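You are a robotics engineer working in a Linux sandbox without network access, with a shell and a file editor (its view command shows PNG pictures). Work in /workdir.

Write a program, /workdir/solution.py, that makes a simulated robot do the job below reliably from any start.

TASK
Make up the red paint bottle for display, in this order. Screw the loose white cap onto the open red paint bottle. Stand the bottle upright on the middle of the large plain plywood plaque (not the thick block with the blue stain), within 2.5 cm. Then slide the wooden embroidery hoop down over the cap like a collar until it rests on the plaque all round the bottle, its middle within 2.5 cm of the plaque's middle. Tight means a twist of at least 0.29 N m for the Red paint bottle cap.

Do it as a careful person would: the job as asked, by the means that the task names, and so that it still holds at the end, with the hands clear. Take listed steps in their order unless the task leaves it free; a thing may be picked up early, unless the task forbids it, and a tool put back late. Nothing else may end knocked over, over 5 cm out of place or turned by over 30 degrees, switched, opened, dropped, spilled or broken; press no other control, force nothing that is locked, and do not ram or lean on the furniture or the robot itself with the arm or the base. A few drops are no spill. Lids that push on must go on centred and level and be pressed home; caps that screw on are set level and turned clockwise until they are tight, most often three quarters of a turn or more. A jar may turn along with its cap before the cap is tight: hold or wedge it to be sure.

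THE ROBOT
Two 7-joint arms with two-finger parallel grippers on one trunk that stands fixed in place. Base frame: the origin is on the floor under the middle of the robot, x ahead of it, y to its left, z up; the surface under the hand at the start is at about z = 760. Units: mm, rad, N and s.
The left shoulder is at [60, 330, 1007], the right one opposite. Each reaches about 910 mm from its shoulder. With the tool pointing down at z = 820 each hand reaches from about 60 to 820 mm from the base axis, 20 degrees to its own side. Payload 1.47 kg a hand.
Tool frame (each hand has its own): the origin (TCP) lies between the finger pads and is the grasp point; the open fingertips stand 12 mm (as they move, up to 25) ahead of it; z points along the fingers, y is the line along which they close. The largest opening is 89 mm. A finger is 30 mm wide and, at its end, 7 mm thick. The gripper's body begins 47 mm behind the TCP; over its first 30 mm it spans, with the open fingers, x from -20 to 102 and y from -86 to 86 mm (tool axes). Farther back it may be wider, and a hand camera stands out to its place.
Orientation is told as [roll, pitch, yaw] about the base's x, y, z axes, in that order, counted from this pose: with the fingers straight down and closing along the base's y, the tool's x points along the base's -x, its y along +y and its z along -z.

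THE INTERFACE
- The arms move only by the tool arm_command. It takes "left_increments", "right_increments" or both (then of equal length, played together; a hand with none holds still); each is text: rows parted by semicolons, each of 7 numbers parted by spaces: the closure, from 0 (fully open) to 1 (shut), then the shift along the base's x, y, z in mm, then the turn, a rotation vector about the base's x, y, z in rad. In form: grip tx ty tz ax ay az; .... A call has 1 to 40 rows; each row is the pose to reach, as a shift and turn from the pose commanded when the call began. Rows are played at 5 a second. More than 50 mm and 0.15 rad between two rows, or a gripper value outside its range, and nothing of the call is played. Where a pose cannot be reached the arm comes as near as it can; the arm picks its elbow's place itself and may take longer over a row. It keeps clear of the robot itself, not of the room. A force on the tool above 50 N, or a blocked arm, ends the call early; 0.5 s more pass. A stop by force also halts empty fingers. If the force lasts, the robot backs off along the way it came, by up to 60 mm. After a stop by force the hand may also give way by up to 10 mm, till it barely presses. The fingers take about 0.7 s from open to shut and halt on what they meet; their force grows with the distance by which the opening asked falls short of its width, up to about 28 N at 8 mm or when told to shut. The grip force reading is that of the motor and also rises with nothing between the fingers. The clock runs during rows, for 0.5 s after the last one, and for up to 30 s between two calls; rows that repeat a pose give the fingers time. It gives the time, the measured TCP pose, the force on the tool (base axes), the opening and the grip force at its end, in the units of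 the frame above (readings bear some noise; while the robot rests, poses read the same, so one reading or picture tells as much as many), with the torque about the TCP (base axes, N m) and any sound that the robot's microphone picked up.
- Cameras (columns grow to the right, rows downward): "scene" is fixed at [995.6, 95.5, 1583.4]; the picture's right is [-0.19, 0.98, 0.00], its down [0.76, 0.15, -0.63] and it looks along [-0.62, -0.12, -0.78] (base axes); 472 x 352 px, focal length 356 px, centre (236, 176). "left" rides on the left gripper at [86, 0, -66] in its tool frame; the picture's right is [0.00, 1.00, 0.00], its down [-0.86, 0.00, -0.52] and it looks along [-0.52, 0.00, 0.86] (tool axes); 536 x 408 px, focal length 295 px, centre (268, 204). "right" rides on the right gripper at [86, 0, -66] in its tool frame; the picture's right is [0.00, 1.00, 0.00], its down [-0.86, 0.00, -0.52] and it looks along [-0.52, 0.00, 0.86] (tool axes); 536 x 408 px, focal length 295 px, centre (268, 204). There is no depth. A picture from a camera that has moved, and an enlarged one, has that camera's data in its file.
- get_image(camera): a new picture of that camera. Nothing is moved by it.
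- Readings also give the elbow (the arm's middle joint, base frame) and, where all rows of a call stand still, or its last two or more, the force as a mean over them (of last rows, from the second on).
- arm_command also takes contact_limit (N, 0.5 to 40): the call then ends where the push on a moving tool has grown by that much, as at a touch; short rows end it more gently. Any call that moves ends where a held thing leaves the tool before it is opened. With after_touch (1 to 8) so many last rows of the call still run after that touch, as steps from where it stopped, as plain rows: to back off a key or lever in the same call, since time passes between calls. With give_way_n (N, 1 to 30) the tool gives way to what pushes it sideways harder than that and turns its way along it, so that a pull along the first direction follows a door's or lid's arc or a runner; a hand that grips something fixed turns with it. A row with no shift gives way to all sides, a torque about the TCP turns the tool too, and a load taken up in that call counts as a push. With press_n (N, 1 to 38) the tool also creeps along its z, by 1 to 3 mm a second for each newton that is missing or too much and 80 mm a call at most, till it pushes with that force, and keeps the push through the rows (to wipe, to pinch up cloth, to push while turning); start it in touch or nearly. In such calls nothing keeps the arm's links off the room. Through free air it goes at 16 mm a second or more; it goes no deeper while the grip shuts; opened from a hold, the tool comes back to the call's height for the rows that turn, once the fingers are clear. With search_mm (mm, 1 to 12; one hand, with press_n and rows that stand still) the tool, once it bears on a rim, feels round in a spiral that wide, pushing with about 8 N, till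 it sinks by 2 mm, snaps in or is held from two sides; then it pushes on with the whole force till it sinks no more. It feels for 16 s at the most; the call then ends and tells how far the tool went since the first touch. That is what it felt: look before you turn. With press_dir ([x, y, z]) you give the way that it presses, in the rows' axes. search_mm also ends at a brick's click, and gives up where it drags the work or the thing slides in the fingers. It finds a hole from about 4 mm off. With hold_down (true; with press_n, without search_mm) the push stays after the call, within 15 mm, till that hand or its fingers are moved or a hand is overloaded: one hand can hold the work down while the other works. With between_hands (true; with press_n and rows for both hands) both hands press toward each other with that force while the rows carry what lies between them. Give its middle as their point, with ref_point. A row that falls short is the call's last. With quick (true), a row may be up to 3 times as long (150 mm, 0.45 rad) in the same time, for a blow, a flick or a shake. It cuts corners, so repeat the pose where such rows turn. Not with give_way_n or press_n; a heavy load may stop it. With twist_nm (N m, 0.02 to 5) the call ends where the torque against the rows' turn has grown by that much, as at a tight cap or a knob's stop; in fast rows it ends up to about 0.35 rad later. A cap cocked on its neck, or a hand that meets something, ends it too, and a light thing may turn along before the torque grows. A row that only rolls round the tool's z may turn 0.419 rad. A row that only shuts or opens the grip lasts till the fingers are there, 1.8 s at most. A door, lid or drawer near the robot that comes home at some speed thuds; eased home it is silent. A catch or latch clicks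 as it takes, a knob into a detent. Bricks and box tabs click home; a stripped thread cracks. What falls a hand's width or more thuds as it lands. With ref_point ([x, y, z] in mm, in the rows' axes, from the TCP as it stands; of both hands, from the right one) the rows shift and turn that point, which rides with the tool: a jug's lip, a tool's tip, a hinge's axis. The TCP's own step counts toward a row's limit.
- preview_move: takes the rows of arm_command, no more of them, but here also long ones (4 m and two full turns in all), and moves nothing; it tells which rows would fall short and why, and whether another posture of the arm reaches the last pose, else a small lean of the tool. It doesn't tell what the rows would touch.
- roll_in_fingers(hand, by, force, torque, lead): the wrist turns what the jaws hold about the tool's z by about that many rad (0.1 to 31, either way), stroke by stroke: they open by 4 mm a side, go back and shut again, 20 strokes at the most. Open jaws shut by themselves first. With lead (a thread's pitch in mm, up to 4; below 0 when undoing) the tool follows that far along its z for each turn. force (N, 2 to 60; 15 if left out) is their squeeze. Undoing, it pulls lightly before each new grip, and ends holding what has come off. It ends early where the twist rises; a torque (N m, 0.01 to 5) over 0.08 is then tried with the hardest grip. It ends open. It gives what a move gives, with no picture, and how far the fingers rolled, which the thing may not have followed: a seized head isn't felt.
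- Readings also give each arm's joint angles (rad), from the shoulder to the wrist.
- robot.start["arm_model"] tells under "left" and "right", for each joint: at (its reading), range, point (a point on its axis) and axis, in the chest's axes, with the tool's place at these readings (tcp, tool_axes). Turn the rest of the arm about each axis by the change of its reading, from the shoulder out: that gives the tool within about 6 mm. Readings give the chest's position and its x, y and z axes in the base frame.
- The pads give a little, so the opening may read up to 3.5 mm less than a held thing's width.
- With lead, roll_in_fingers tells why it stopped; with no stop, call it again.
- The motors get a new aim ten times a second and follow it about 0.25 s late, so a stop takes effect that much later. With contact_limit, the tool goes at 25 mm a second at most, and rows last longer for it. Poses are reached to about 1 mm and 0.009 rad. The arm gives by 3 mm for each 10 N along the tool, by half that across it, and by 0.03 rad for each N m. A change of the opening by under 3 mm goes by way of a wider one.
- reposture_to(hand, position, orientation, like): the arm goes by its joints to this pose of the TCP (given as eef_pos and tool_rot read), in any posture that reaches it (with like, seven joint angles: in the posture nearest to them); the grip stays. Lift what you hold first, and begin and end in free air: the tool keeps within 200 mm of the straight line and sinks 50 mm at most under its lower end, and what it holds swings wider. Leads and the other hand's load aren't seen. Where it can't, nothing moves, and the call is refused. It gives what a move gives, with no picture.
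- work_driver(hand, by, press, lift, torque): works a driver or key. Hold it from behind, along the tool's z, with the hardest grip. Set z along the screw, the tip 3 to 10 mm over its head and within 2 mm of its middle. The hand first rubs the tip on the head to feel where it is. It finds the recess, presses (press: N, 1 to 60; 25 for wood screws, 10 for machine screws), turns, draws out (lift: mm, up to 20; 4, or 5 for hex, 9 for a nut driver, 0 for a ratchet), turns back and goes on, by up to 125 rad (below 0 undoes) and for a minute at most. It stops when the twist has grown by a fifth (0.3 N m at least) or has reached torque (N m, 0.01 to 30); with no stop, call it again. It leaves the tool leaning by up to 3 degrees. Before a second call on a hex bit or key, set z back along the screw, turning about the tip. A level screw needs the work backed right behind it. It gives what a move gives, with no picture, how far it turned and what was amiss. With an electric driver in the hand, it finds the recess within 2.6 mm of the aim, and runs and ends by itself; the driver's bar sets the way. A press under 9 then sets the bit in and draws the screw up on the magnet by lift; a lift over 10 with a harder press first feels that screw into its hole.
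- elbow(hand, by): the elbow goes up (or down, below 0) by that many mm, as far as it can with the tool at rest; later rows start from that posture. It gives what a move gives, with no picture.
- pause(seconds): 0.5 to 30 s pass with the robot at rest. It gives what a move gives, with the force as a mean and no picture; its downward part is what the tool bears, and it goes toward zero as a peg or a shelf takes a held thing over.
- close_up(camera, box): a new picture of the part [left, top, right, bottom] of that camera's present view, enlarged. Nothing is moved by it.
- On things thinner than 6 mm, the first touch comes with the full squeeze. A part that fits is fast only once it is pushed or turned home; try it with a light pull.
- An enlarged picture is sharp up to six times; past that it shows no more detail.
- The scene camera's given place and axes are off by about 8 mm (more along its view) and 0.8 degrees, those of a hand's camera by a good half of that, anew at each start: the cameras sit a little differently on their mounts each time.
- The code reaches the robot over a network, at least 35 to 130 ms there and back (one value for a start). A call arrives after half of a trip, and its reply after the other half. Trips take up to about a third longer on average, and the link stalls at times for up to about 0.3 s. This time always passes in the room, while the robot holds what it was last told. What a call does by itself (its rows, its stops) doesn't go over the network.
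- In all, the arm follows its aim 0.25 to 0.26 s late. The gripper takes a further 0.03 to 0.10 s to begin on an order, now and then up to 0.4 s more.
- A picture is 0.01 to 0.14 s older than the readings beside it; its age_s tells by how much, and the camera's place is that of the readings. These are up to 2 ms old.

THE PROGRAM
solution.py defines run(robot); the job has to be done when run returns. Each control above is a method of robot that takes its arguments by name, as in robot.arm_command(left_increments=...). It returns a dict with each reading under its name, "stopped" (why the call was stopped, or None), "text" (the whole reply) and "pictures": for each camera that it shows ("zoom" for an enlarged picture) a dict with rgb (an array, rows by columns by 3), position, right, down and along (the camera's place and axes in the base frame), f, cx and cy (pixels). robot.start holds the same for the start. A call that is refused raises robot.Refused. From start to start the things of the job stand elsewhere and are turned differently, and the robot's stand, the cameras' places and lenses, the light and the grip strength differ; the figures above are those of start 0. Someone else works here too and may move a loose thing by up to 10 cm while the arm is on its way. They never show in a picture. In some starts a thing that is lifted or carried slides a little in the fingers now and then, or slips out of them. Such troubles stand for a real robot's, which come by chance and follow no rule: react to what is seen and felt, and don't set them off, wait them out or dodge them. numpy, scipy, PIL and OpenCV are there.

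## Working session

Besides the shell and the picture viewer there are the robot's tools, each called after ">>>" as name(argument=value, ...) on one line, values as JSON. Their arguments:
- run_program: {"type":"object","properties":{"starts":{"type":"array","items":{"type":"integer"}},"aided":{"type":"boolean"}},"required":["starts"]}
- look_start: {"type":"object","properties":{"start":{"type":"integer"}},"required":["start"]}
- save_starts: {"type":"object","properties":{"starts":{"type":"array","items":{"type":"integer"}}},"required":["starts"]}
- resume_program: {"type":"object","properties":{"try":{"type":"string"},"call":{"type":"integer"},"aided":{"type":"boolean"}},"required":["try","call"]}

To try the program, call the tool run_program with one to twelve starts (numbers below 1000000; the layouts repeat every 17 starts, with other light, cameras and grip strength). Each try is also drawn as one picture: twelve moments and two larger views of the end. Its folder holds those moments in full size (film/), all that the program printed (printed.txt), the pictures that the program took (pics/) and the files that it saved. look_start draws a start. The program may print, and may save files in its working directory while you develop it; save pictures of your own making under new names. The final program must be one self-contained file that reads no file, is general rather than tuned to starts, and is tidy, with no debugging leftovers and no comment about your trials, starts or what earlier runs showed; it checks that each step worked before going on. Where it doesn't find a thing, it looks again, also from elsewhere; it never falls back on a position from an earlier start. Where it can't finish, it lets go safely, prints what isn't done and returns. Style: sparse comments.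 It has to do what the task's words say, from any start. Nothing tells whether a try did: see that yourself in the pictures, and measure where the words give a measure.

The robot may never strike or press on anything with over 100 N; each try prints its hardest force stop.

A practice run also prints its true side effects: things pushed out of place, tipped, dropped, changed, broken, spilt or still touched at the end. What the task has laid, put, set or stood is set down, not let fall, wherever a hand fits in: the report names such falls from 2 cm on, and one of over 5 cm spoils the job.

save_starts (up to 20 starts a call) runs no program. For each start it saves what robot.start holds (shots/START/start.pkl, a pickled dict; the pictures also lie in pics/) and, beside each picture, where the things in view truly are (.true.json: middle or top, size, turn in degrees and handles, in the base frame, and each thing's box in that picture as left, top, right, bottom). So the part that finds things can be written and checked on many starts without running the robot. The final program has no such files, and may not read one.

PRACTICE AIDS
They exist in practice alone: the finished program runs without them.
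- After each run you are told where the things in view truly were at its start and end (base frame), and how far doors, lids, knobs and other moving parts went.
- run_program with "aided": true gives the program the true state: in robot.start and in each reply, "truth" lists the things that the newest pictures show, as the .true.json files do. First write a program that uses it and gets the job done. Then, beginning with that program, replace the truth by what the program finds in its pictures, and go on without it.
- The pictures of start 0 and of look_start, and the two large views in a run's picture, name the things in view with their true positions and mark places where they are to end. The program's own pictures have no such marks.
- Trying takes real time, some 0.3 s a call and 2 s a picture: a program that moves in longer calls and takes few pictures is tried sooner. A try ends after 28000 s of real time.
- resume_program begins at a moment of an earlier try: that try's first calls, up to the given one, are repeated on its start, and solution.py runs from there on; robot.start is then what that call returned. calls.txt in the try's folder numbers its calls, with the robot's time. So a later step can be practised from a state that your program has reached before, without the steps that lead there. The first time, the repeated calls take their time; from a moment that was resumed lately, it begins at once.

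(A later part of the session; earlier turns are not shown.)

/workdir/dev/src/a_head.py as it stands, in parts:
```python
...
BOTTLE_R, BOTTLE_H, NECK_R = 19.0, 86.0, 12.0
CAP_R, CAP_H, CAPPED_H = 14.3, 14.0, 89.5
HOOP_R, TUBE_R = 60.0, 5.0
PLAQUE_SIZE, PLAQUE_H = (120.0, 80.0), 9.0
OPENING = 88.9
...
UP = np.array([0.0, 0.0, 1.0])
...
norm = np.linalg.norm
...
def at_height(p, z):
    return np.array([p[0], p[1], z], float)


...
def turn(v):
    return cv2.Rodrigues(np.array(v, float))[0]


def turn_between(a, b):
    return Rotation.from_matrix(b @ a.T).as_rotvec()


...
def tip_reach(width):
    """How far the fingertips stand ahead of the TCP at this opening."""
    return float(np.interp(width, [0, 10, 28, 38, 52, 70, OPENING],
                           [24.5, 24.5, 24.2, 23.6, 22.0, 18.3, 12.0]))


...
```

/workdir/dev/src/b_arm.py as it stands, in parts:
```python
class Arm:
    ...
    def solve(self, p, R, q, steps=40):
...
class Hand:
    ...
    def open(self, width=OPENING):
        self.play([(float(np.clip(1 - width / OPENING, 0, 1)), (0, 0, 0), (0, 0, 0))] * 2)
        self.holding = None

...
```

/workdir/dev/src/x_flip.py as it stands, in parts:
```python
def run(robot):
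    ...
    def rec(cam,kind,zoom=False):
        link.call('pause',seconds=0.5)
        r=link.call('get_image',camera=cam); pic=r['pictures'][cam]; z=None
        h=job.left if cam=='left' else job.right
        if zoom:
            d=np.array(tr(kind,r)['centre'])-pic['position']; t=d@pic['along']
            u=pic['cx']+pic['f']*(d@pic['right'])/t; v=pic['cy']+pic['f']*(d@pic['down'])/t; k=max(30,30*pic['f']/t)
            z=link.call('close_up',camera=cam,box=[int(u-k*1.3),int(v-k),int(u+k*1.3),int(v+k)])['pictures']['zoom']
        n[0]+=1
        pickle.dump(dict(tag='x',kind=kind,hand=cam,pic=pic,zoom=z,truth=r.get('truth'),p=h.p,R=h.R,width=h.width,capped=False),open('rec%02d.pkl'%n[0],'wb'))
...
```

```bash
cd /workdir && cat > dev/src/c_view.py <<'E'

# Colour layers are brightness, redness and woodiness. An edge's sense weighs inside minus outside.
SENSES = {"red": (0, 2.5, 0), "wood": (0, 0, 7), "dark": (-1, 0, 0), "white": (2.5, -2.5, 0)}


class View:
    """One picture, in colour layers, with its camera's place."""

    def __init__(self, picture, position=None, axes=None):
        self.position = np.array(picture["position"] if position is None else position, float)
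        self.axes = np.array([picture[k] for k in ("right", "down", "along")]) if axes is None else axes
        self.f, self.centre = picture["f"], np.array([picture["cx"], picture["cy"]]) - 0.5
        rgb = cv2.GaussianBlur(picture["rgb"].astype(np.float32), (0, 0), 0.6) + 8
        grey = rgb.mean(axis=2)
        plain = (grey > 0.6 * np.percentile(grey, 90)) & (np.ptp(rgb, axis=2) < 0.25 * grey)
        r, g, b = (rgb / np.median(rgb[plain] if plain.any() else rgb[0], axis=0)).transpose(2, 0, 1)
        self.layers = np.dstack([np.log((r + g + b) / 3), (r - g) / (r + g), (g - b) / (g + b)])
        self.hidden = np.zeros(grey.shape, np.uint8)

    def project(self, points):
        local = (points - self.position) @ self.axes.T
        return self.centre + self.f * local[..., :2] / np.maximum(local[..., 2:], 5)

    def sample(self, image, uv, outside=0, smooth=True):
        return cv2.remap(image, np.clip(uv, -9, 9999).astype(np.float32), None,
                         cv2.INTER_LINEAR if smooth else cv2.INTER_NEAREST, borderValue=outside)

    def cover(self, pieces, margin=3):
        """A mask of what is hidden already or lies behind these pieces."""
        mask = np.zeros_like(self.hidden)
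        for points, _ in pieces:
            paint(mask, self.project(points), 1)
        return cv2.dilate(mask, np.ones((2 * margin + 1,) * 2, np.uint8)) | self.hidden

    def outline(self, pieces, hidden):
        """Points on the visible outline of convex pieces, with outward picture normals and senses."""
        names, labels, found = list(SENSES), np.zeros_like(hidden), []
        for points, sense in sorted(pieces, key=lambda piece: -norm(piece[0].mean(0) - self.position)):
            uv, label = self.project(points), names.index(sense) + 1
            paint(labels, uv, label)
            hull = cv2.convexHull(uv.astype(np.float32), returnPoints=False).ravel()
            hull = np.r_[hull, hull[0]]
            steps = np.diff(uv[hull], axis=0)
            length = np.r_[0, np.cumsum(norm(steps, axis=1) + 1e-9)]
            s = np.arange(0.5, length[-1], max(2.5, length[-1] / 160))
            along = steps[np.searchsorted(length, s) - 1]
            found.append(np.column_stack([*(np.interp(s, length, points[hull, i]) for i in range(3)),
                                          along[:, ::-1] * (1, -1) / norm(along, axis=1)[:, None],
                                          np.full(len(s), label)]))
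        found = np.vstack(found)
        across = self.project(found[:, :3])[:, None] + found[:, None, 3:5] * np.array([-1.5, 2.0])[:, None]
        inner, outer = self.sample(labels, across, smooth=False).T
        seen = ~self.sample(hidden, across, 1, smooth=False).any(axis=1)
        found = found[seen & (inner == found[:, 5]) & (outer != found[:, 5])]
        return found[:, :3], found[:, 3:5], np.array(list(SENSES.values()))[found[:, 5].astype(int) - 1]

    def edges(self, uv, normals, senses, reach):
        """Edge strength at half-pixel steps up to reach either side of each outline point."""
        steps = np.arange(-2 * reach - 2, 2 * reach + 3) / 2
        profile = self.sample(self.layers, uv[:, None] + normals[:, None] * steps[:, None], (np.nan,) * 3)
        profile = np.einsum("nkc,nc->nk", profile, senses)
        return np.nan_to_num(profile[:, :-4] - profile[:, 4:])


def paint(image, uv, value):
    hull = cv2.convexHull(np.round(np.clip(uv, -3000, 3000) * 16).astype(np.int32))
    cv2.fillConvexPoly(image, hull, value, shift=4)


def fit(views, pieces, pivot, freedom, reach, cover=()):
    """The rigid motion about the pivot that lays the pieces' outlines on the views' edges.

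    freedom: columns are the likely sizes of the motions (shift, turn) that are allowed.
    reach: how far, in mm, the outline may be off at first.
    Gives the shift, the turn's matrix, the share of the outline that has an edge, and its length.
    """
    x, hidden = np.zeros(freedom.shape[1]), [view.cover(cover) for view in views]
    for stage, share in enumerate((1, 0.5, 0.25, 0, 0, 0)):
        shift, R = freedom[:3] @ x, turn(freedom[3:] @ x)
        moved = [((points - pivot) @ R.T + pivot + shift, sense) for points, sense in pieces]
        rows, length = [np.zeros((0, len(x) + 2))], 0.0
        for view, mask in zip(views, hidden):
            points, normals, senses = view.outline(moved, mask)
            if len(points) < 4:
                continue
            uv, scale = view.project(points), view.f / ((points - view.position) @ view.axes[2]).mean()
            span = int(max(3, share * reach * scale))
            strength = view.edges(uv, normals, senses, span)
            offsets = np.arange(-2 * span, 2 * span + 1) / 2
            if stage == 0:
                grid = np.arange(-span, span + 1, max(1, span // 20))
                slides = np.stack(np.meshgrid(grid, grid), -1).reshape(-1, 2)
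                slides = slides[norm(slides, axis=1) <= span]
                index = np.round(2 * (slides @ normals.T + span)).astype(int)
                wide = ndimage.maximum_filter1d(np.sqrt(np.clip(strength, 0, 0.5)), 2 * (span // 8) + 3)
                votes = wide[np.arange(len(uv)), index].mean(axis=1)
                expected = normals @ slides[np.argmax(votes * (1 - 0.15 * norm(slides, axis=1) / span))]
            else:
                expected = np.zeros(len(uv))
            near = np.exp(-0.5 * ((offsets - expected[:, None]) / max(2.5, span / (2 if stage else 5))) ** 2)
            peaks = strength * (strength >= ndimage.maximum_filter1d(strength, 3))
            best = np.argmax(peaks[:, 1:-1] * near[:, 1:-1], axis=1) + 1
            a, b, c = (strength[np.arange(len(uv)), best + k] for k in (-1, 0, 1))
            offset = offsets[best] + 0.25 * np.clip((c - a) / np.maximum(2 * b - a - c, 1e-6), -1, 1)
            moves = freedom[:3].T[:, None] + np.cross(freedom[3:].T[:, None], points - pivot - shift)
            slopes = ((view.project(points + 0.01 * moves) - uv) * normals).sum(axis=2).T * 100
            rows.append(np.column_stack([slopes, offset, np.clip((b - 0.03) / 0.12, 0, 1) * (b >= np.maximum(a, c))]))
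            length += len(uv) * 2.5 / scale
        rows = np.vstack(rows)
        J, offset, clear = rows[:, :-2], rows[:, -2], rows[:, -1]
        step = np.zeros_like(x)
        for width in (8, 4, 2, 1, 1) if share else (1.5, 1, 1):
            weight = clear / (1 + ((offset - J @ step) / width) ** 2) / 2
            step = np.linalg.solve((J.T * weight) @ J + np.eye(len(x)), J.T @ (weight * offset) - x)
        x += step
    support = float(np.mean((clear > 0.1) & (np.abs(offset - J @ step) < 1.5))) if len(rows) else 0.0
    return freedom[:3] @ x, turn(freedom[3:] @ x), support, length
E
cat > dev/vis.py <<'E'
import pickle,glob,json,sys,time
src=''.join(open(f'/workdir/dev/src/{n}.py').read() for n in PARTS)
exec(src)
from PIL import Image
np.set_printoptions(precision=2,suppress=True,linewidth=200)
NAMES={'bottle':'red paint bottle','cap':'Red paint bottle cap','hoop':'embroidery hoop','plaque':'plywood plaque'}
def overlay(rgb,view,pieces,S=3,gamma=1,box=None,cover=()):
    im=cv2.resize((255*(rgb/255.)**gamma).astype(np.uint8),None,fx=S,fy=S,interpolation=cv2.INTER_CUBIC)
    P,n,s=view.outline(pieces,view.cover(cover)); uv=(view.project(P)+.5)*S-.5
    for u,v in uv: cv2.circle(im,(int(round(u)),int(round(v))),1,(0,255,0),-1)
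    if box:
        c=(view.project(np.vstack([p for p,_ in pieces]))+.5)*S; m=(c.min(0)+c.max(0))/2; h=np.ptp(c,axis=0).max()*.65
        M=np.array([[2*h/box,0,m[0]-h],[0,2*h/box,m[1]-h]]); im=cv2.warpAffine(im,M,(box,box),flags=cv2.INTER_LINEAR|cv2.WARP_INVERSE_MAP)
    return im
def sheet(ims,n):
    ims=list(ims)
    while len(ims)%n: ims.append(np.zeros_like(ims[0]))
    Image.fromarray(np.vstack([np.hstack(ims[i:i+n]) for i in range(0,len(ims),n)])).save('/workdir/dev/m.png')
E
cat > dev/t.py <<'E'
PARTS=['a_head','b_arm','c_view']; exec(open('/workdir/dev/vis.py').read())
def box(xs,ys,zs): return np.array([(x,y,z) for x in xs for y in ys for z in zs],float)
def fingers(g):
    out=[]; w=44.45
    for s in(-1,1):
        out+=[(box((-g[0],g[0]),(s*(w+g[1]),s*(w+g[2])),(-24,g[3])),'dark'),
              (box((-g[0],g[0]),(s*(w+g[1]),s*(w+g[4])),(-24,g[5])),'dark'),
              (np.vstack([box((-g[6],g[6]),(s*w,s*(w+3)),(-24,g[7]-1.5)),box((-g[6]+1.5,g[6]-1.5),(s*w,s*(w+3)),(g[7],))]),'dark')]
    return out
a=np.array([-.5165,0,.8563]); M=np.array([[0,1,0],np.cross(a,[0,1,0]),a]); c0=np.array([86.2,0,-65.5])
g=np.array([15,2,7,12.5,8,-3,14.5,11.5])
ims=[]
F=np.diag([3,3,3,.005,.005,.005])
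for i in range(4):
    s=pickle.load(open(f'shots/{i}/start.pkl','rb'))
    for h in('left','right'):
        v=View(s['pictures'][h],c0,M); t=time.time()
        cover=[(box((-25,25),(k*30,k*70),(-16,-40)),'dark') for k in(-1,1)]; cover=[]
        v.hidden[362:]=1
        d,R,sup,L=fit([v],fingers(g),c0,F,10,cover)
        print(i,h,d,np.degrees(turn_between(np.eye(3),R)),round(sup,2),round(L),round(time.time()-t,3))
        v.position=c0-R.T@d; v.axes=M@R
        im=overlay(s['pictures'][h]['rgb'],v,fingers(g),gamma=.5)[690:1150]
        ims.append(np.hstack([im[:,160:560],im[:,1060:1460]]))
sheet(ims[:6],2)
E
python3 dev/t.py
```

```text
0 left [-0.59  0.58 -0.42] [ 0.03 -0.27 -0.12] 0.87 170 0.073
0 right [ 1.3  -1.   -0.56] [-0.04 -0.01  0.09] 0.4 174 0.044
1 left [-3.71  1.43  1.  ] [-0.   -0.28 -0.15] 0.88 168 0.042
1 right [1.76 1.48 1.42] [-0.23 -0.04 -0.12] 0.88 181 0.045
2 left [-0.65 -2.4   5.57] [ 0.52 -0.08  0.17] 0.85 189 0.041
2 right [-1.17  2.5  -5.08] [-0.59 -0.21  0.06] 0.88 151 0.037
3 left [0.96 3.9  0.53] [-0.48 -0.06 -0.19] 0.88 178 0.04
3 right [ 0.94 -1.26  5.99] [ 0.38  0.1  -0.24] 0.81 196 0.045
```

View /workdir/dev/m.png

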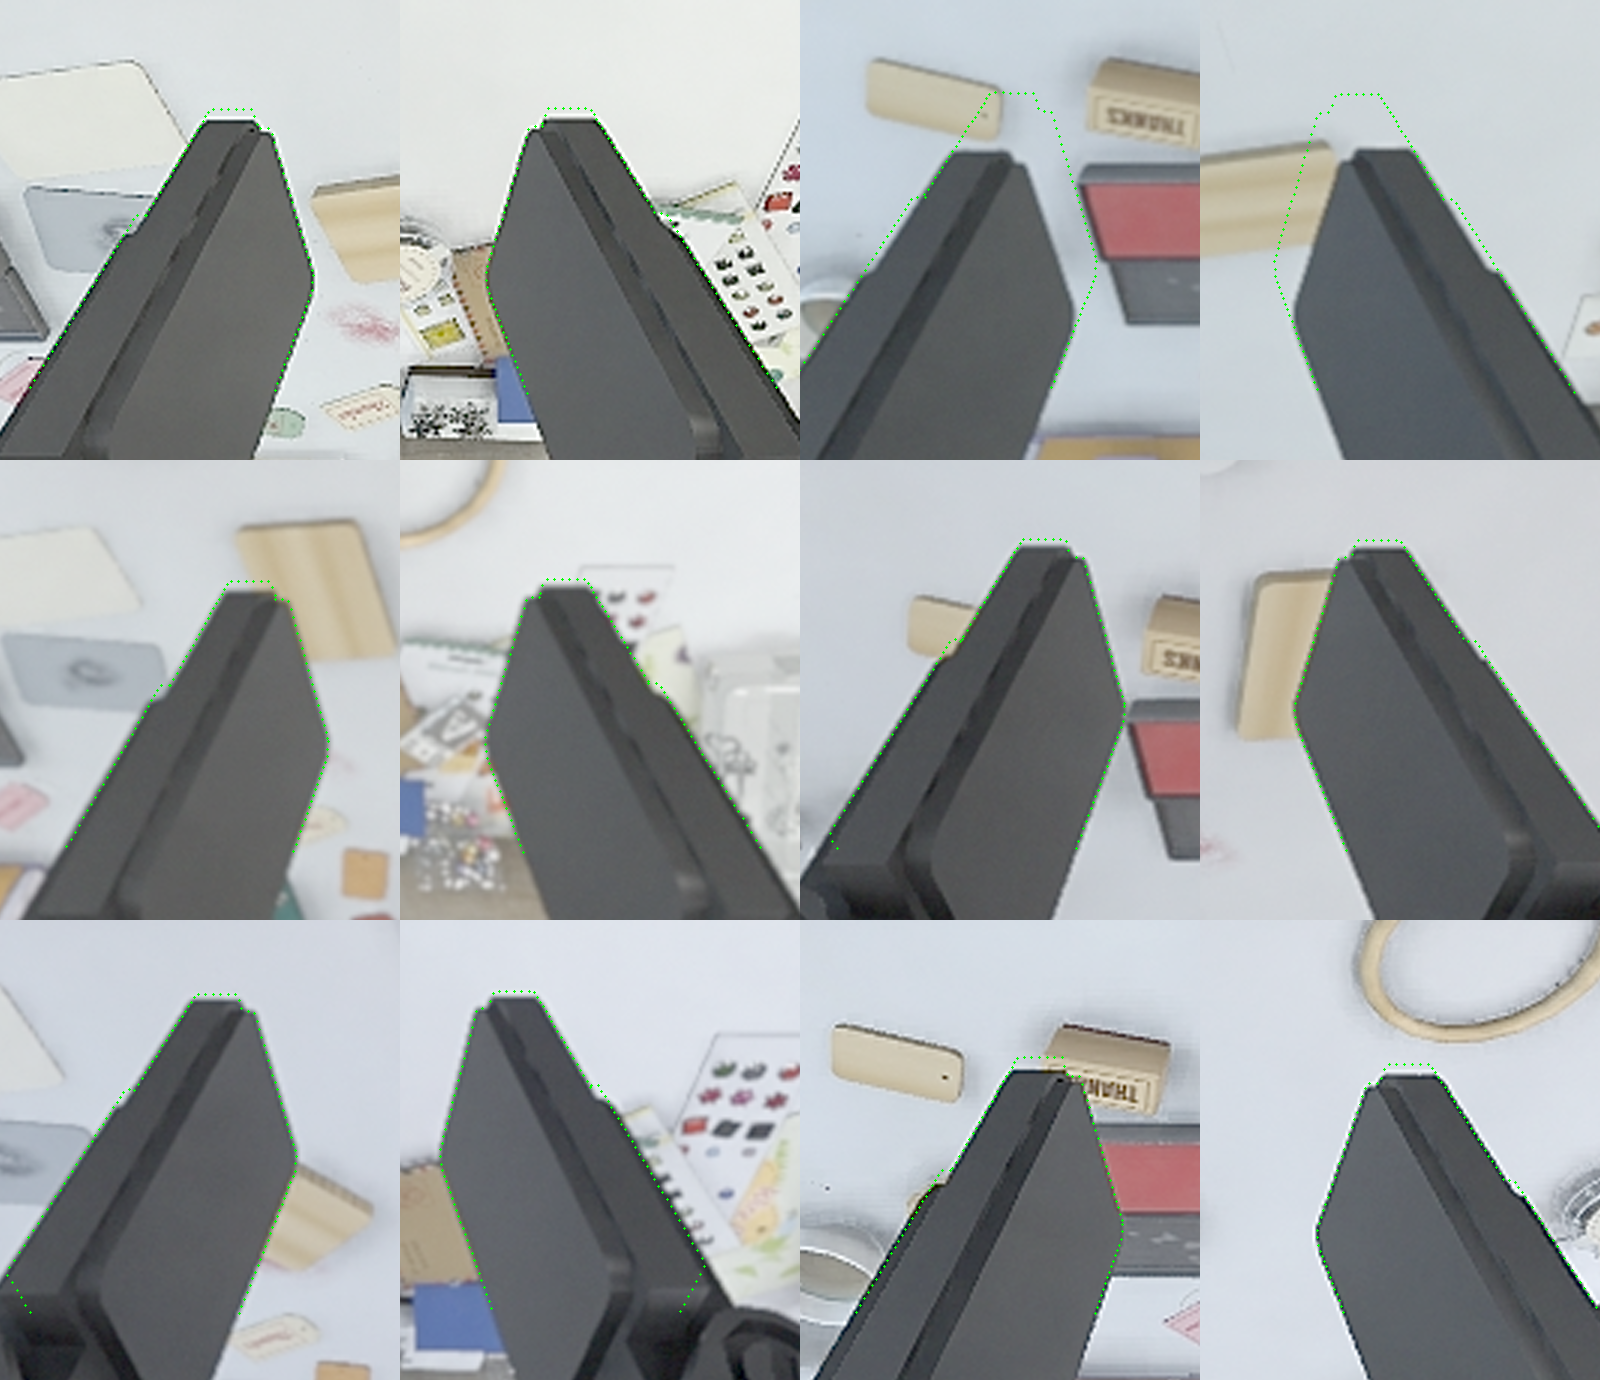

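```bash
cd /workdir && python3 - <<'E'
s=open('dev/src/c_view.py').read()
i=s.index('    def edges(self'); 
s=s[:i]+'''    def measure(self, pieces, hidden, pivot, freedom, reach):
        """For each outline point: its travel per freedom, the edge strengths across it, its share in mm."""
        points, normals, senses = self.outline(pieces, hidden)
        uv = self.project(points)
        moves = freedom[:3].T[:, None] + np.cross(freedom[3:].T[:, None], points - pivot)
        slopes = ((self.project(points + moves / 100) - uv) * normals).sum(axis=2).T * 100
        steps = np.arange(-2 * reach - 2, 2 * reach + 3) / 2
        profile = self.sample(self.layers, uv[:, None] + normals[:, None] * steps[:, None], (np.nan,) * 3)
        profile = np.einsum("nkc,nc->nk", profile, senses)
        size = SPACING * (points - self.position) @ self.axes[2] / self.f
        return slopes, np.nan_to_num(profile[:, :-4] - profile[:, 4:]), size


def paint(image, uv, value):
    hull = cv2.convexHull(np.round(np.clip(uv, -3000, 3000) * 16).astype(np.int32))
    cv2.fillConvexPoly(image, hull, value, shift=4)


def vote(slopes, strength):
    """The values of the first three freedoms that put most outline points on edges."""
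    slopes = slopes[:, :3]
    sizes = np.sqrt((slopes ** 2).mean(axis=0))
    step = max(1.0, (np.prod(5 * sizes + 1) / 6000) ** (1 / len(sizes)))
    grid = np.meshgrid(*(np.linspace(-2.5, 2.5, 2 * int(2.5 * size / step) + 3) for size in sizes))
    grid = np.stack(grid, -1).reshape(-1, len(sizes))
    wide = ndimage.maximum_filter1d(np.sqrt(np.clip(strength - 0.02, 0, 0.4)), 2 * int(step) + 1)
    wide[:, [0, -1]] = 0
    index = np.clip(np.round(2 * grid @ slopes.T).astype(int) + wide.shape[1] // 2, 0, wide.shape[1] - 1)
    votes = wide[np.arange(len(wide)), index].mean(axis=1)
    return grid[np.argmax(votes * (1 - 0.03 * norm(grid, axis=1)))]


def fit(views, pieces, pivot, freedom, cover=()):
    """The rigid motion about the pivot that lays the pieces' outlines on the edges in the views.

    The columns of freedom are the allowed motions (shift, turn), each of its likely size.
    Gives the shift, the turn, the share of the outline that has an edge, and that outline's length.
    """
    x, hidden = np.zeros(freedom.shape[1]), [view.cover(cover) for view in views]
    for stage, reach in enumerate((70, 9, 6, 4, 3, 3)):
        shift, R = freedom[:3] @ x, turn(freedom[3:] @ x)
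        moved = [((points - pivot) @ R.T + pivot + shift, sense) for points, sense in pieces]
        slopes, strength, size = map(np.concatenate, zip(*(
            view.measure(moved, mask, pivot + shift, freedom, reach) for view, mask in zip(views, hidden))))
        if len(size) < 8:
            return shift, R, 0.0, 0.0
        if stage == 0:
            x[:3] = vote(slopes, strength)
            continue
        offsets = np.arange(-2 * reach, 2 * reach + 1) / 2
        peaks = strength * (strength >= ndimage.maximum_filter1d(strength, 3))
        best = np.argmax((peaks * np.exp(-2 * (offsets / reach) ** 2))[:, 1:-1], axis=1) + 1
        a, b, c = (strength[np.arange(len(size)), best + k] for k in (-1, 0, 1))
        offset = offsets[best] + np.clip((c - a) / np.maximum(2 * b - a - c, 1e-6), -1, 1) / 4
        clear = np.clip((b - 0.03) / 0.12, 0, 1) * (b >= np.maximum(a, c))
        step = np.zeros_like(x)
        for width in (reach / 2, reach / 4, 1, 1):
            weight = clear / (1 + ((offset - slopes @ step) / width) ** 2) / 2
            step = np.linalg.solve((slopes.T * weight) @ slopes + np.eye(len(x)),
                                   slopes.T @ (weight * offset) - x)
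        x += step
    on_edge = (clear > 0.1) & (np.abs(offset - slopes @ step) < np.maximum(1.5, 2 / size))
    return freedom[:3] @ x, turn(freedom[3:] @ x), float(on_edge.mean()), float(size.sum())
'''
s=s.replace('s = np.arange(0.5, length[-1], max(2.5, length[-1] / 160))','s = np.arange(0.5, min(length[-1], 3000), SPACING)')
s=s.replace('\n\nclass View','SPACING = 3.0\n\n\nclass View').replace('}\nSPACING','}\nSPACING')
s=s.replace('''        return cv2.remap(image,''','''        if not uv.size:
            return np.zeros(uv.shape[:2] + image.shape[2:], image.dtype)
        return cv2.remap(image,''')
open('dev/src/c_view.py','w').write(s)
E
cat > dev/t.py <<'E'
PARTS=['a_head','b_arm','c_view']; exec(open('/workdir/dev/vis.py').read())
def box(xs,ys,zs): return np.array([(x,y,z) for x in xs for y in ys for z in zs],float)
def fingers(g):
    out=[]; w=44.45
    for s in(-1,1):
        out+=[(box((-10,g[0]),(s*(w+g[1]),s*(w+g[2])),(-24,g[3])),'dark'),
              (box((-10,g[0]),(s*(w+g[1]),s*(w+g[4])),(-24,g[5])),'dark'),
              (np.vstack([box((-g[6],14),(s*w,s*(w+3)),(-24,g[7]-1.5)),box((-g[6]+1.5,14-1.5),(s*w,s*(w+3)),(g[7],))]),'dark')]
    return out
a=np.array([-.5165,0,.8563]); M=np.array([[0,1,0],np.cross(a,[0,1,0]),a]); c0=np.array([86.2,0,-65.5])
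g=np.array([15,2,7,11.5,8,-4,14.5,11.5])
F=np.diag([3.5,3.5,3.5,.005,.005,.005])
V=[]
for i in range(17):
    s=pickle.load(open(f'shots/{i}/start.pkl','rb'))
    for h in('left','right'):
        v=View(s['pictures'][h],c0,M); v.hidden[350:]=1; V.append(v)
for it in range(3):
    res=[]
    for v in V:
        v.position,v.axes=c0,M
        d,R,sup,L=fit([v],fingers(g),c0,F); res.append([*d,*np.degrees(turn_between(np.eye(3),R)),sup])
        v.position=c0-R.T@d; v.axes=M@R
    res=np.array(res); print('mean',res.mean(0),'sd',res.std(0),'min sup',res[:,6].min())
    # geometry step: coordinate search on the summed edge strength with cameras re-centred
    def score(g):
        t=0
        for v in V:
            P,n,se=v.outline(fingers(g),v.hidden); _,st,_=v.measure(fingers(g),v.hidden,c0,F,1); t+=st[:,2].mean()
        return t/len(V)
    b=score(g)
    for k in range(8):
        for d in(.4,-.4,.15,-.15):
            while True:
                g2=g.copy(); g2[k]+=d; s2=score(g2)
                if s2>b: g,b=g2,s2
                else: break
    print(g,b)
print(res)
E
time python3 dev/t.py
```

```text
mean [-0.26  0.74  1.15 -0.12 -0.08  0.01  0.97] sd [2.58 2.07 4.74 0.26 0.12 0.16 0.02] min sup 0.8867924528301887
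[15.    1.35  7.   10.95  8.   -5.2  14.5  11.65] 0.9966838918360075
mean [-0.21  0.73  1.1  -0.12 -0.07 -0.01  0.99] sd [2.57 2.04 4.69 0.27 0.14 0.18 0.02] min sup 0.9367088607594937
[15.    0.95  7.   10.95  8.   -5.2  14.65 11.65] 1.0126976378601213
mean [-0.22  0.73  1.03 -0.11 -0.04 -0.01  0.99] sd [2.57 2.03 4.69 0.27 0.14 0.18 0.02] min sup 0.9308176100628931
[15.    0.95  7.   10.95  8.   -5.2  14.65 11.65] 1.0137143461191565
[[-0.64  0.61 -0.7   0.04 -0.19 -0.12  1.  ]
 [ 1.47 -1.22 -7.98  0.09 -0.08 -0.07  0.98]
 [-3.77  1.37  0.83  0.05 -0.19 -0.22  1.  ]
 [ 1.72  1.62  1.28 -0.21  0.06 -0.06  1.  ]
 [-0.63 -2.43  5.53  0.52  0.    0.14  0.99]
 [-1.24  2.71 -5.39 -0.47 -0.12  0.08  0.98]
 [ 0.9   4.15  0.28 -0.38  0.03 -0.14  1.  ]
 [ 0.97 -0.97  6.89  0.15  0.11  0.01  0.95]
 [-2.78 -5.12  5.46  0.13 -0.15  0.63  0.99]
 [-1.49 -1.61 -1.57 -0.   -0.09  0.17  1.  ]
 [ 4.25  0.83  1.39 -0.02  0.43 -0.01  1.  ]
 [-3.04  0.   10.68 -0.31 -0.13  0.13  0.95]
 [ 4.98  3.15 -4.46 -0.47  0.17  0.18  1.  ]
 [ 0.15 -1.31  8.09 -0.06  0.06  0.13  0.95]
 [ 1.8   2.85 -1.67  0.23 -0.08 -0.22  1.  ]
 [-2.59  3.47  4.14 -0.28 -0.11 -0.3   1.  ]
 [-2.69  4.26  5.83 -0.66 -0.    0.03  1.  ]
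 [-1.62  1.62  4.17 -0.53 -0.07 -0.03  0.99]
 [-3.2   1.75  2.66 -0.42 -0.31  0.11  1.  ]
 [-1.64  0.84  6.7  -0.02 -0.07 -0.12  0.99]
 [ 0.74 -0.53  0.47  0.43 -0.1  -0.18  1.  ]
 [-4.33  1.44 -1.73 -0.15 -0.24 -0.18  0.97]
 [-4.19  0.24  6.58  0.26 -0.26 -0.12  0.99]
 [ 2.73 -1.97 -5.69 -0.22  0.07  0.27  1.  ]
 [ 0.61 -0.51  4.72 -0.04  0.16 -0.11  0.99]
 [-0.23 -1.08  5.46 -0.09 -0.03  0.05  0.99]
 [ 0.98  0.7  -0.05  0.02  0.06  0.01  0.99]
 [ 3.51 -0.4  -4.31  0.08  0.07 -0.08  0.93]
 [-3.93  2.49  2.18 -0.01 -0.2   0.01  1.  ]
 [ 2.91  1.74 -8.27 -0.25 -0.03 -0.22  1.  ]
 [ 1.45  3.16 -3.04 -0.15 -0.03 -0.32  1.  ]
 [ 3.53  2.37 -1.27 -0.51  0.1   0.01  1.  ]
 [-3.24 -0.24  1.82 -0.25 -0.2   0.23  1.  ]
 [ 1.09  0.85 -3.94 -0.29 -0.12  0.11  1.  ]]
real	0m25.115s
user	0m29.251s
sys	0m0.885s
```

```bash
cd /workdir && cat > dev/src/d_things.py <<'E'


def box(xs, ys, zs):
    return np.array([(x, y, z) for x in xs for y in ys for z in zs], float)


def rings(*profile, n=32):
    a = np.arange(n) * 2 * np.pi / n
    return np.vstack([np.column_stack([r * np.cos(a), r * np.sin(a), np.full(n, h)]) for h, r in profile])


def fingertips(width):
    """The ends of both fingers in the tool's axes, as convex pieces."""
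    pieces = []
    for s in (-1, 1):
        pad, back = s * (width / 2 + np.array([0, 3])), s * (width / 2 + np.array([1.5, 7]))
        pieces += [np.vstack([box((-14.6, 14), pad, (-36, -1.8)), box((-13.1, 12.5), pad, (-0.3,))]),
                   box((-10, 15), back, (-36, -1.0)), box((-10, 15), back + s, (-36, -17.2))]
    return [(points + tip_reach(width) * UP, "dark") for points in pieces]


def hoop_shape():
    tube = rings((0, TUBE_R), n=10)[:, [0, 2, 1]] + (HOOP_R, 0, TUBE_R)
    cuts = [tube @ turn(UP * a).T for a in np.linspace(0, 2 * np.pi, 25)]
    return [(np.vstack(pair), "wood") for pair in zip(cuts, cuts[1:])]


def plaque_shape(corner=8.0):
    rim = rings((0, corner), (PLAQUE_H, corner), n=16) @ turn(UP * np.pi / 16).T
    return [(rim + np.sign(rim) * (*(np.array(PLAQUE_SIZE) / 2 - corner), 0), "wood")]


BODY = [(rings((0, BOTTLE_R - 1), (2, BOTTLE_R), (60, BOTTLE_R), (66, 16.5), (74, NECK_R)), "red")]
SHAPES = {
    "bottle": BODY + [(rings((74, NECK_R), (BOTTLE_H, NECK_R)), "red")],
    "capped": BODY + [(rings((CAPPED_H - CAP_H, CAP_R), (CAPPED_H, CAP_R)), "white")],
    "cap": [(rings((0, CAP_R), (CAP_H, CAP_R)), "white")],
    "hoop": hoop_shape(),
    "plaque": plaque_shape(),
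}
E
cat >> dev/vis.py <<'E'
_a=np.array([-.5165,0,.8563]); M0=np.array([[0,1,0],np.cross(_a,[0,1,0]),_a]); C0=np.array([86.2,0,-65.5])
_cal={}
def calib(n,h):
    if (n,h) not in _cal:
        s=pickle.load(open(f'/workdir/shots/{n}/start.pkl','rb')); v=View(s['pictures'][h],C0,M0); v.hidden[350:]=1
        d,R,sup,L=fit([v],fingertips(OPENING),C0,np.diag([3.5,3,5,.005,.005,.005])); _cal[n,h]=(C0-R.T@d,M0@R)
    return _cal[n,h]
def load(d,k,key='pic'):
    n=int(d.split('start')[1]); r=pickle.load(open(f'{d}/rec{k:02d}.pkl','rb')); pic=r[key]
    if r['hand']=='scene': return r,View(pic)
    c,M=calib(n,r['hand'])
    return r,View(pic,r['p']+r['R']@c,M@r['R'].T)
def truth(r,kind):
    for t in r['truth']:
        if t['name']==NAMES[kind]: return t
RUNS=[d for d in sorted(glob.glob('/workdir/runs/00[67]_start*')) if not d.endswith('start17')]
E
cat > dev/t.py <<'E'
PARTS=['a_head','b_arm','c_view','d_things']; exec(open('/workdir/dev/vis.py').read())
XY=np.zeros((6,2)); XY[0,0]=XY[1,1]=4
ims=[]
for d in [RUNS[0],RUNS[3],RUNS[5],RUNS[10]]:
  for k,sh in((2,'bottle'),(3,'bottle'),(10,'capped')):
    r,v=load(d,k); p=at_height(truth(r,'bottle')['centre'],760)
    pieces=[(P+p,s) for P,s in SHAPES[sh]]
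    dd,R,sup,L=fit([v],pieces,p,XY); print(d[-8:],k,dd,round(sup,2))
    ims.append(overlay(r['pic']['rgb'],v,[(P+dd,s) for P,s in pieces],S=4,box=400))
sheet(ims,4)
E
time python3 dev/t.py
```

```text
6_start0 2 [ 0.02 -1.87  0.  ] 0.5
6_start0 3 [ 0.42 -1.19  0.  ] 0.66
6_start0 10 [-0.1  0.2  0. ] 0.58
_start10 2 [ 0.  -1.6  0. ] 0.46
_start10 3 [ 2.03 -4.27  0.  ] 0.43
_start10 10 [ 0.65 -0.51  0.  ] 0.57
_start12 2 [ 0.27 -4.09  0.  ] 0.43
_start12 3 [ 0.39 -2.05  0.  ] 0.57
_start12 10 [ 0.87 -0.18  0.  ] 0.46
7_start6 2 [ 0.62 -1.93  0.  ] 0.44
7_start6 3 [ 0.03 -1.21  0.  ] 0.66
7_start6 10 [-0.64 -1.61  0.  ] 0.54
real	0m4.062s
user	0m4.858s
sys	0m0.407s
```

View /workdir/dev/m.png

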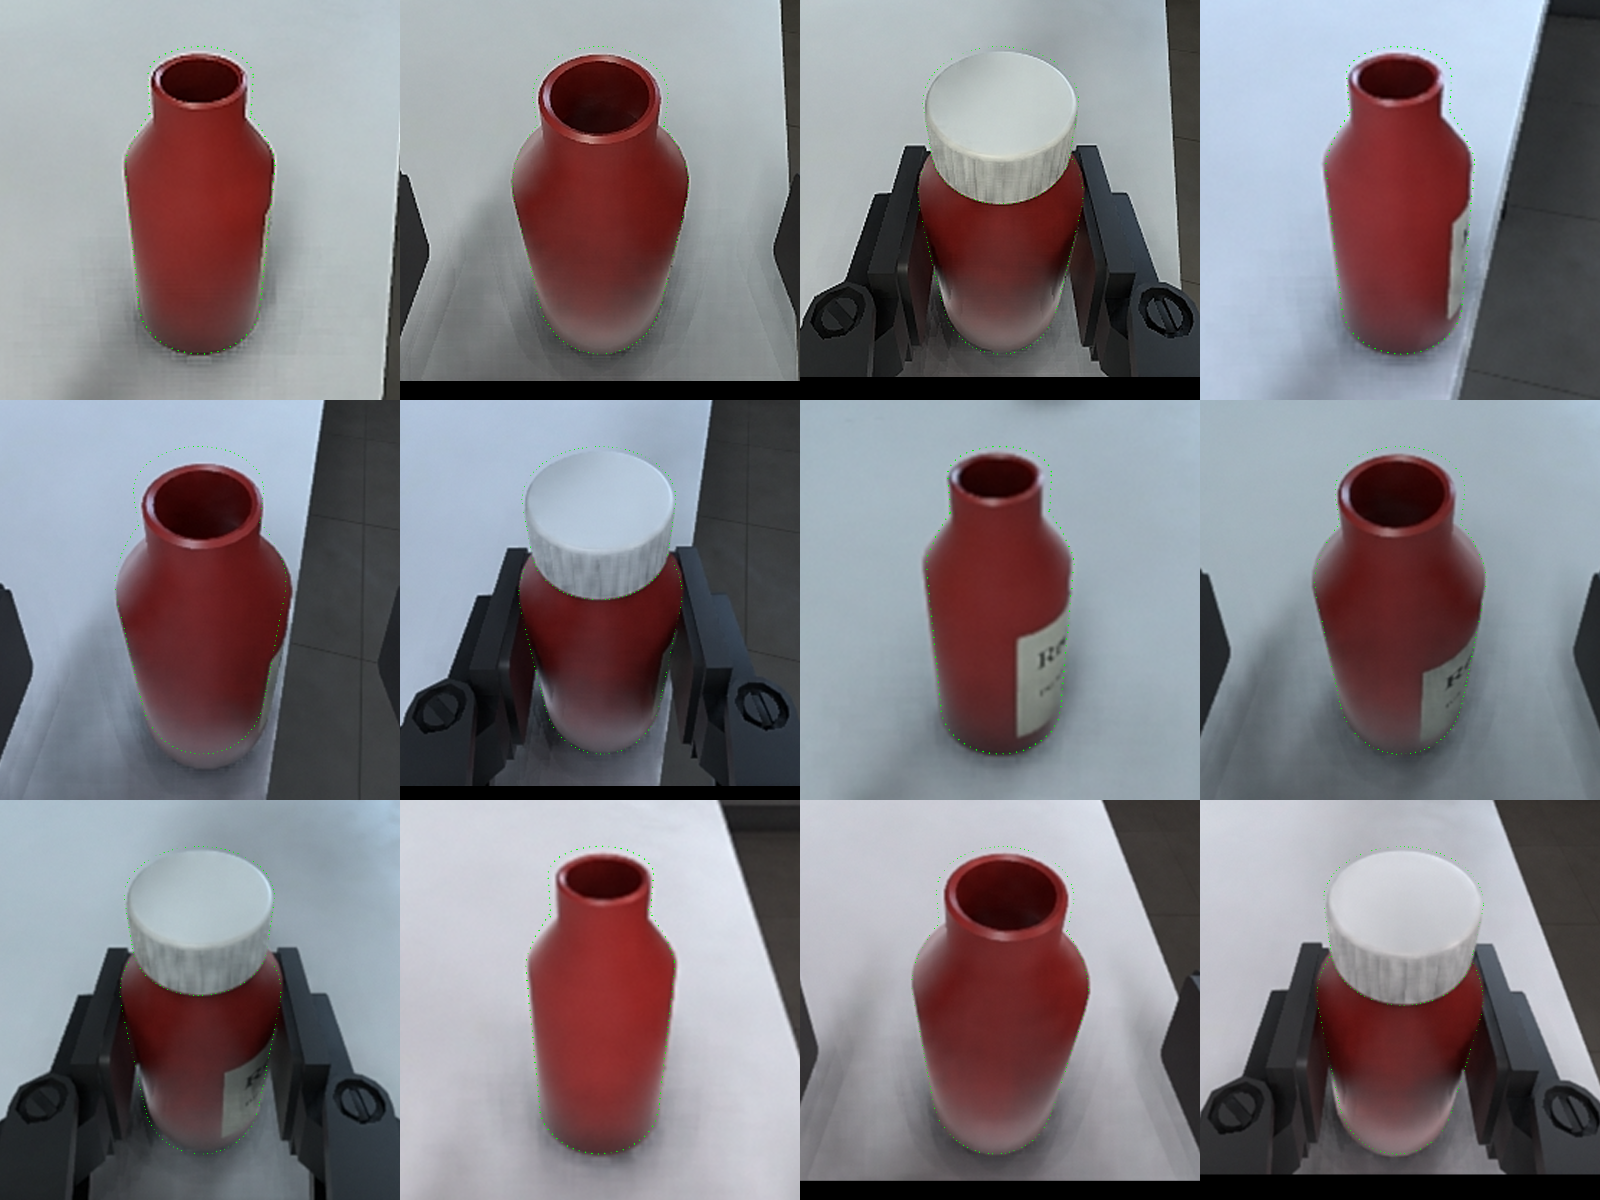

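```bash
cd /workdir && python3 - <<'E'
s=open('dev/src/c_view.py').read()
s=s.replace('''        self.layers = np.dstack([np.log((r + g + b) / 3), (r - g) / (r + g), (g - b) / (g + b)])
''','''        wood = np.clip((g - b) / (g + b) / 0.16, -0.3, 1.2)
        red = np.tanh(((r - g) / (r + g) - 0.08 * wood) / 0.25)
        self.layers = np.dstack([np.log((r + g + b) / 3), red, wood])
''')
s=s.replace('''{"red": (0, 2.5, 0), "wood": (0, 0, 7), "dark": (-1, 0, 0), "white": (2.5, -2.5, 0)}''','''{"red": (-0.3, 1, 0), "wood": (0, 0, 1), "dark": (-1, 0, 0), "white": (2, -1, 0)}''')
open('dev/src/c_view.py','w').write(s)
E
cat > dev/t.py <<'E'
PARTS=['a_head','b_arm','c_view','d_things']; exec(open('/workdir/dev/vis.py').read())
XY=np.zeros((6,2)); XY[0,0]=XY[1,1]=3
def shape(g): return [(rings((0,g[0]-1),(1.5,g[0]),(g[1],g[0]),(g[2],g[3]),(g[4],g[5])),'red'),(rings((g[4],g[5]),(g[6]-.5,g[5]),(g[6],g[5]-.5)),'red')]
g=np.array([19,60,65,17,74,10.7,86.])
D=[]
for d in RUNS:
  for k in(1,2,3,7):
    try: r,v=load(d,k)
    except Exception: continue
    if truth(r,'bottle') is None: continue
    p=at_height(truth(r,'bottle')['centre'],760); D.append([v,p,p.copy(),k,r])
for it in range(3):
    for e in D:
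        dd,R,sup,L=fit([e[0]],[(P+e[1],s) for P,s in shape(g)],e[1],XY); e[2]=e[1]+dd; e.append(sup)
    for k in(1,2,3,7):
        E=np.array([[*(e[4]['R'].T@(e[2]-e[1])),e[-1]] for e in D if e[3]==k]); print(k,'tool-frame err',E.mean(0),E.std(0))
    def score(g): return np.mean([e[0].measure([(P+e[2],s) for P,s in shape(g)],e[0].hidden,C0,XY,1)[1][:,2].mean() for e in D if e[3] in(2,3)])
    b=score(g)
    for k in range(7):
        for d in(.5,-.5,.15,-.15):
            while True:
                g2=g.copy(); g2[k]+=d; s2=score(g2)
                if s2>b: g,b=g2,s2
                else: break
    print(g,b)
sheet([overlay(e[4]['pic']['rgb'],e[0],[(P+e[2],s) for P,s in shape(g)],S=3,box=400) for e in D[:8]],4)
E
time python3 dev/t.py
```

```text
1 tool-frame err [0.3  0.38 1.4  0.88] [0.16 0.58 0.75 0.05]
2 tool-frame err [0.39 0.03 1.84 0.75] [0.13 0.22 0.64 0.06]
3 tool-frame err [ 0.23 -0.    1.07  0.9 ] [0.06 0.21 0.27 0.05]
7 tool-frame err [-0.08 -0.23  0.    0.69] [0.59 0.43 0.   0.05]
[18.85 60.8  63.5  17.   72.5  10.7  85.8 ] 0.4259504415510028
1 tool-frame err [0.28 0.36 1.32 0.89] [0.16 0.57 0.73 0.04]
2 tool-frame err [0.35 0.03 1.65 0.86] [0.13 0.22 0.64 0.07]
3 tool-frame err [ 0.25 -0.01  1.18  0.88] [0.06 0.2  0.28 0.05]
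7 tool-frame err [-0.11 -0.27  0.    0.69] [0.59 0.42 0.   0.06]
[18.85 60.8  63.5  17.   72.8  10.7  85.65] 0.4322408725064154
1 tool-frame err [0.29 0.36 1.34 0.89] [0.15 0.57 0.72 0.04]
2 tool-frame err [0.35 0.02 1.66 0.87] [0.13 0.22 0.63 0.07]
3 tool-frame err [ 0.27 -0.01  1.28  0.87] [0.06 0.2  0.29 0.05]
7 tool-frame err [-0.19 -0.26  0.    0.69] [0.58 0.4  0.   0.06]
[18.85 60.8  63.5  17.   72.65 10.7  85.65] 0.4342356259093918
real	0m14.943s
user	0m16.854s
sys	0m0.779s
```

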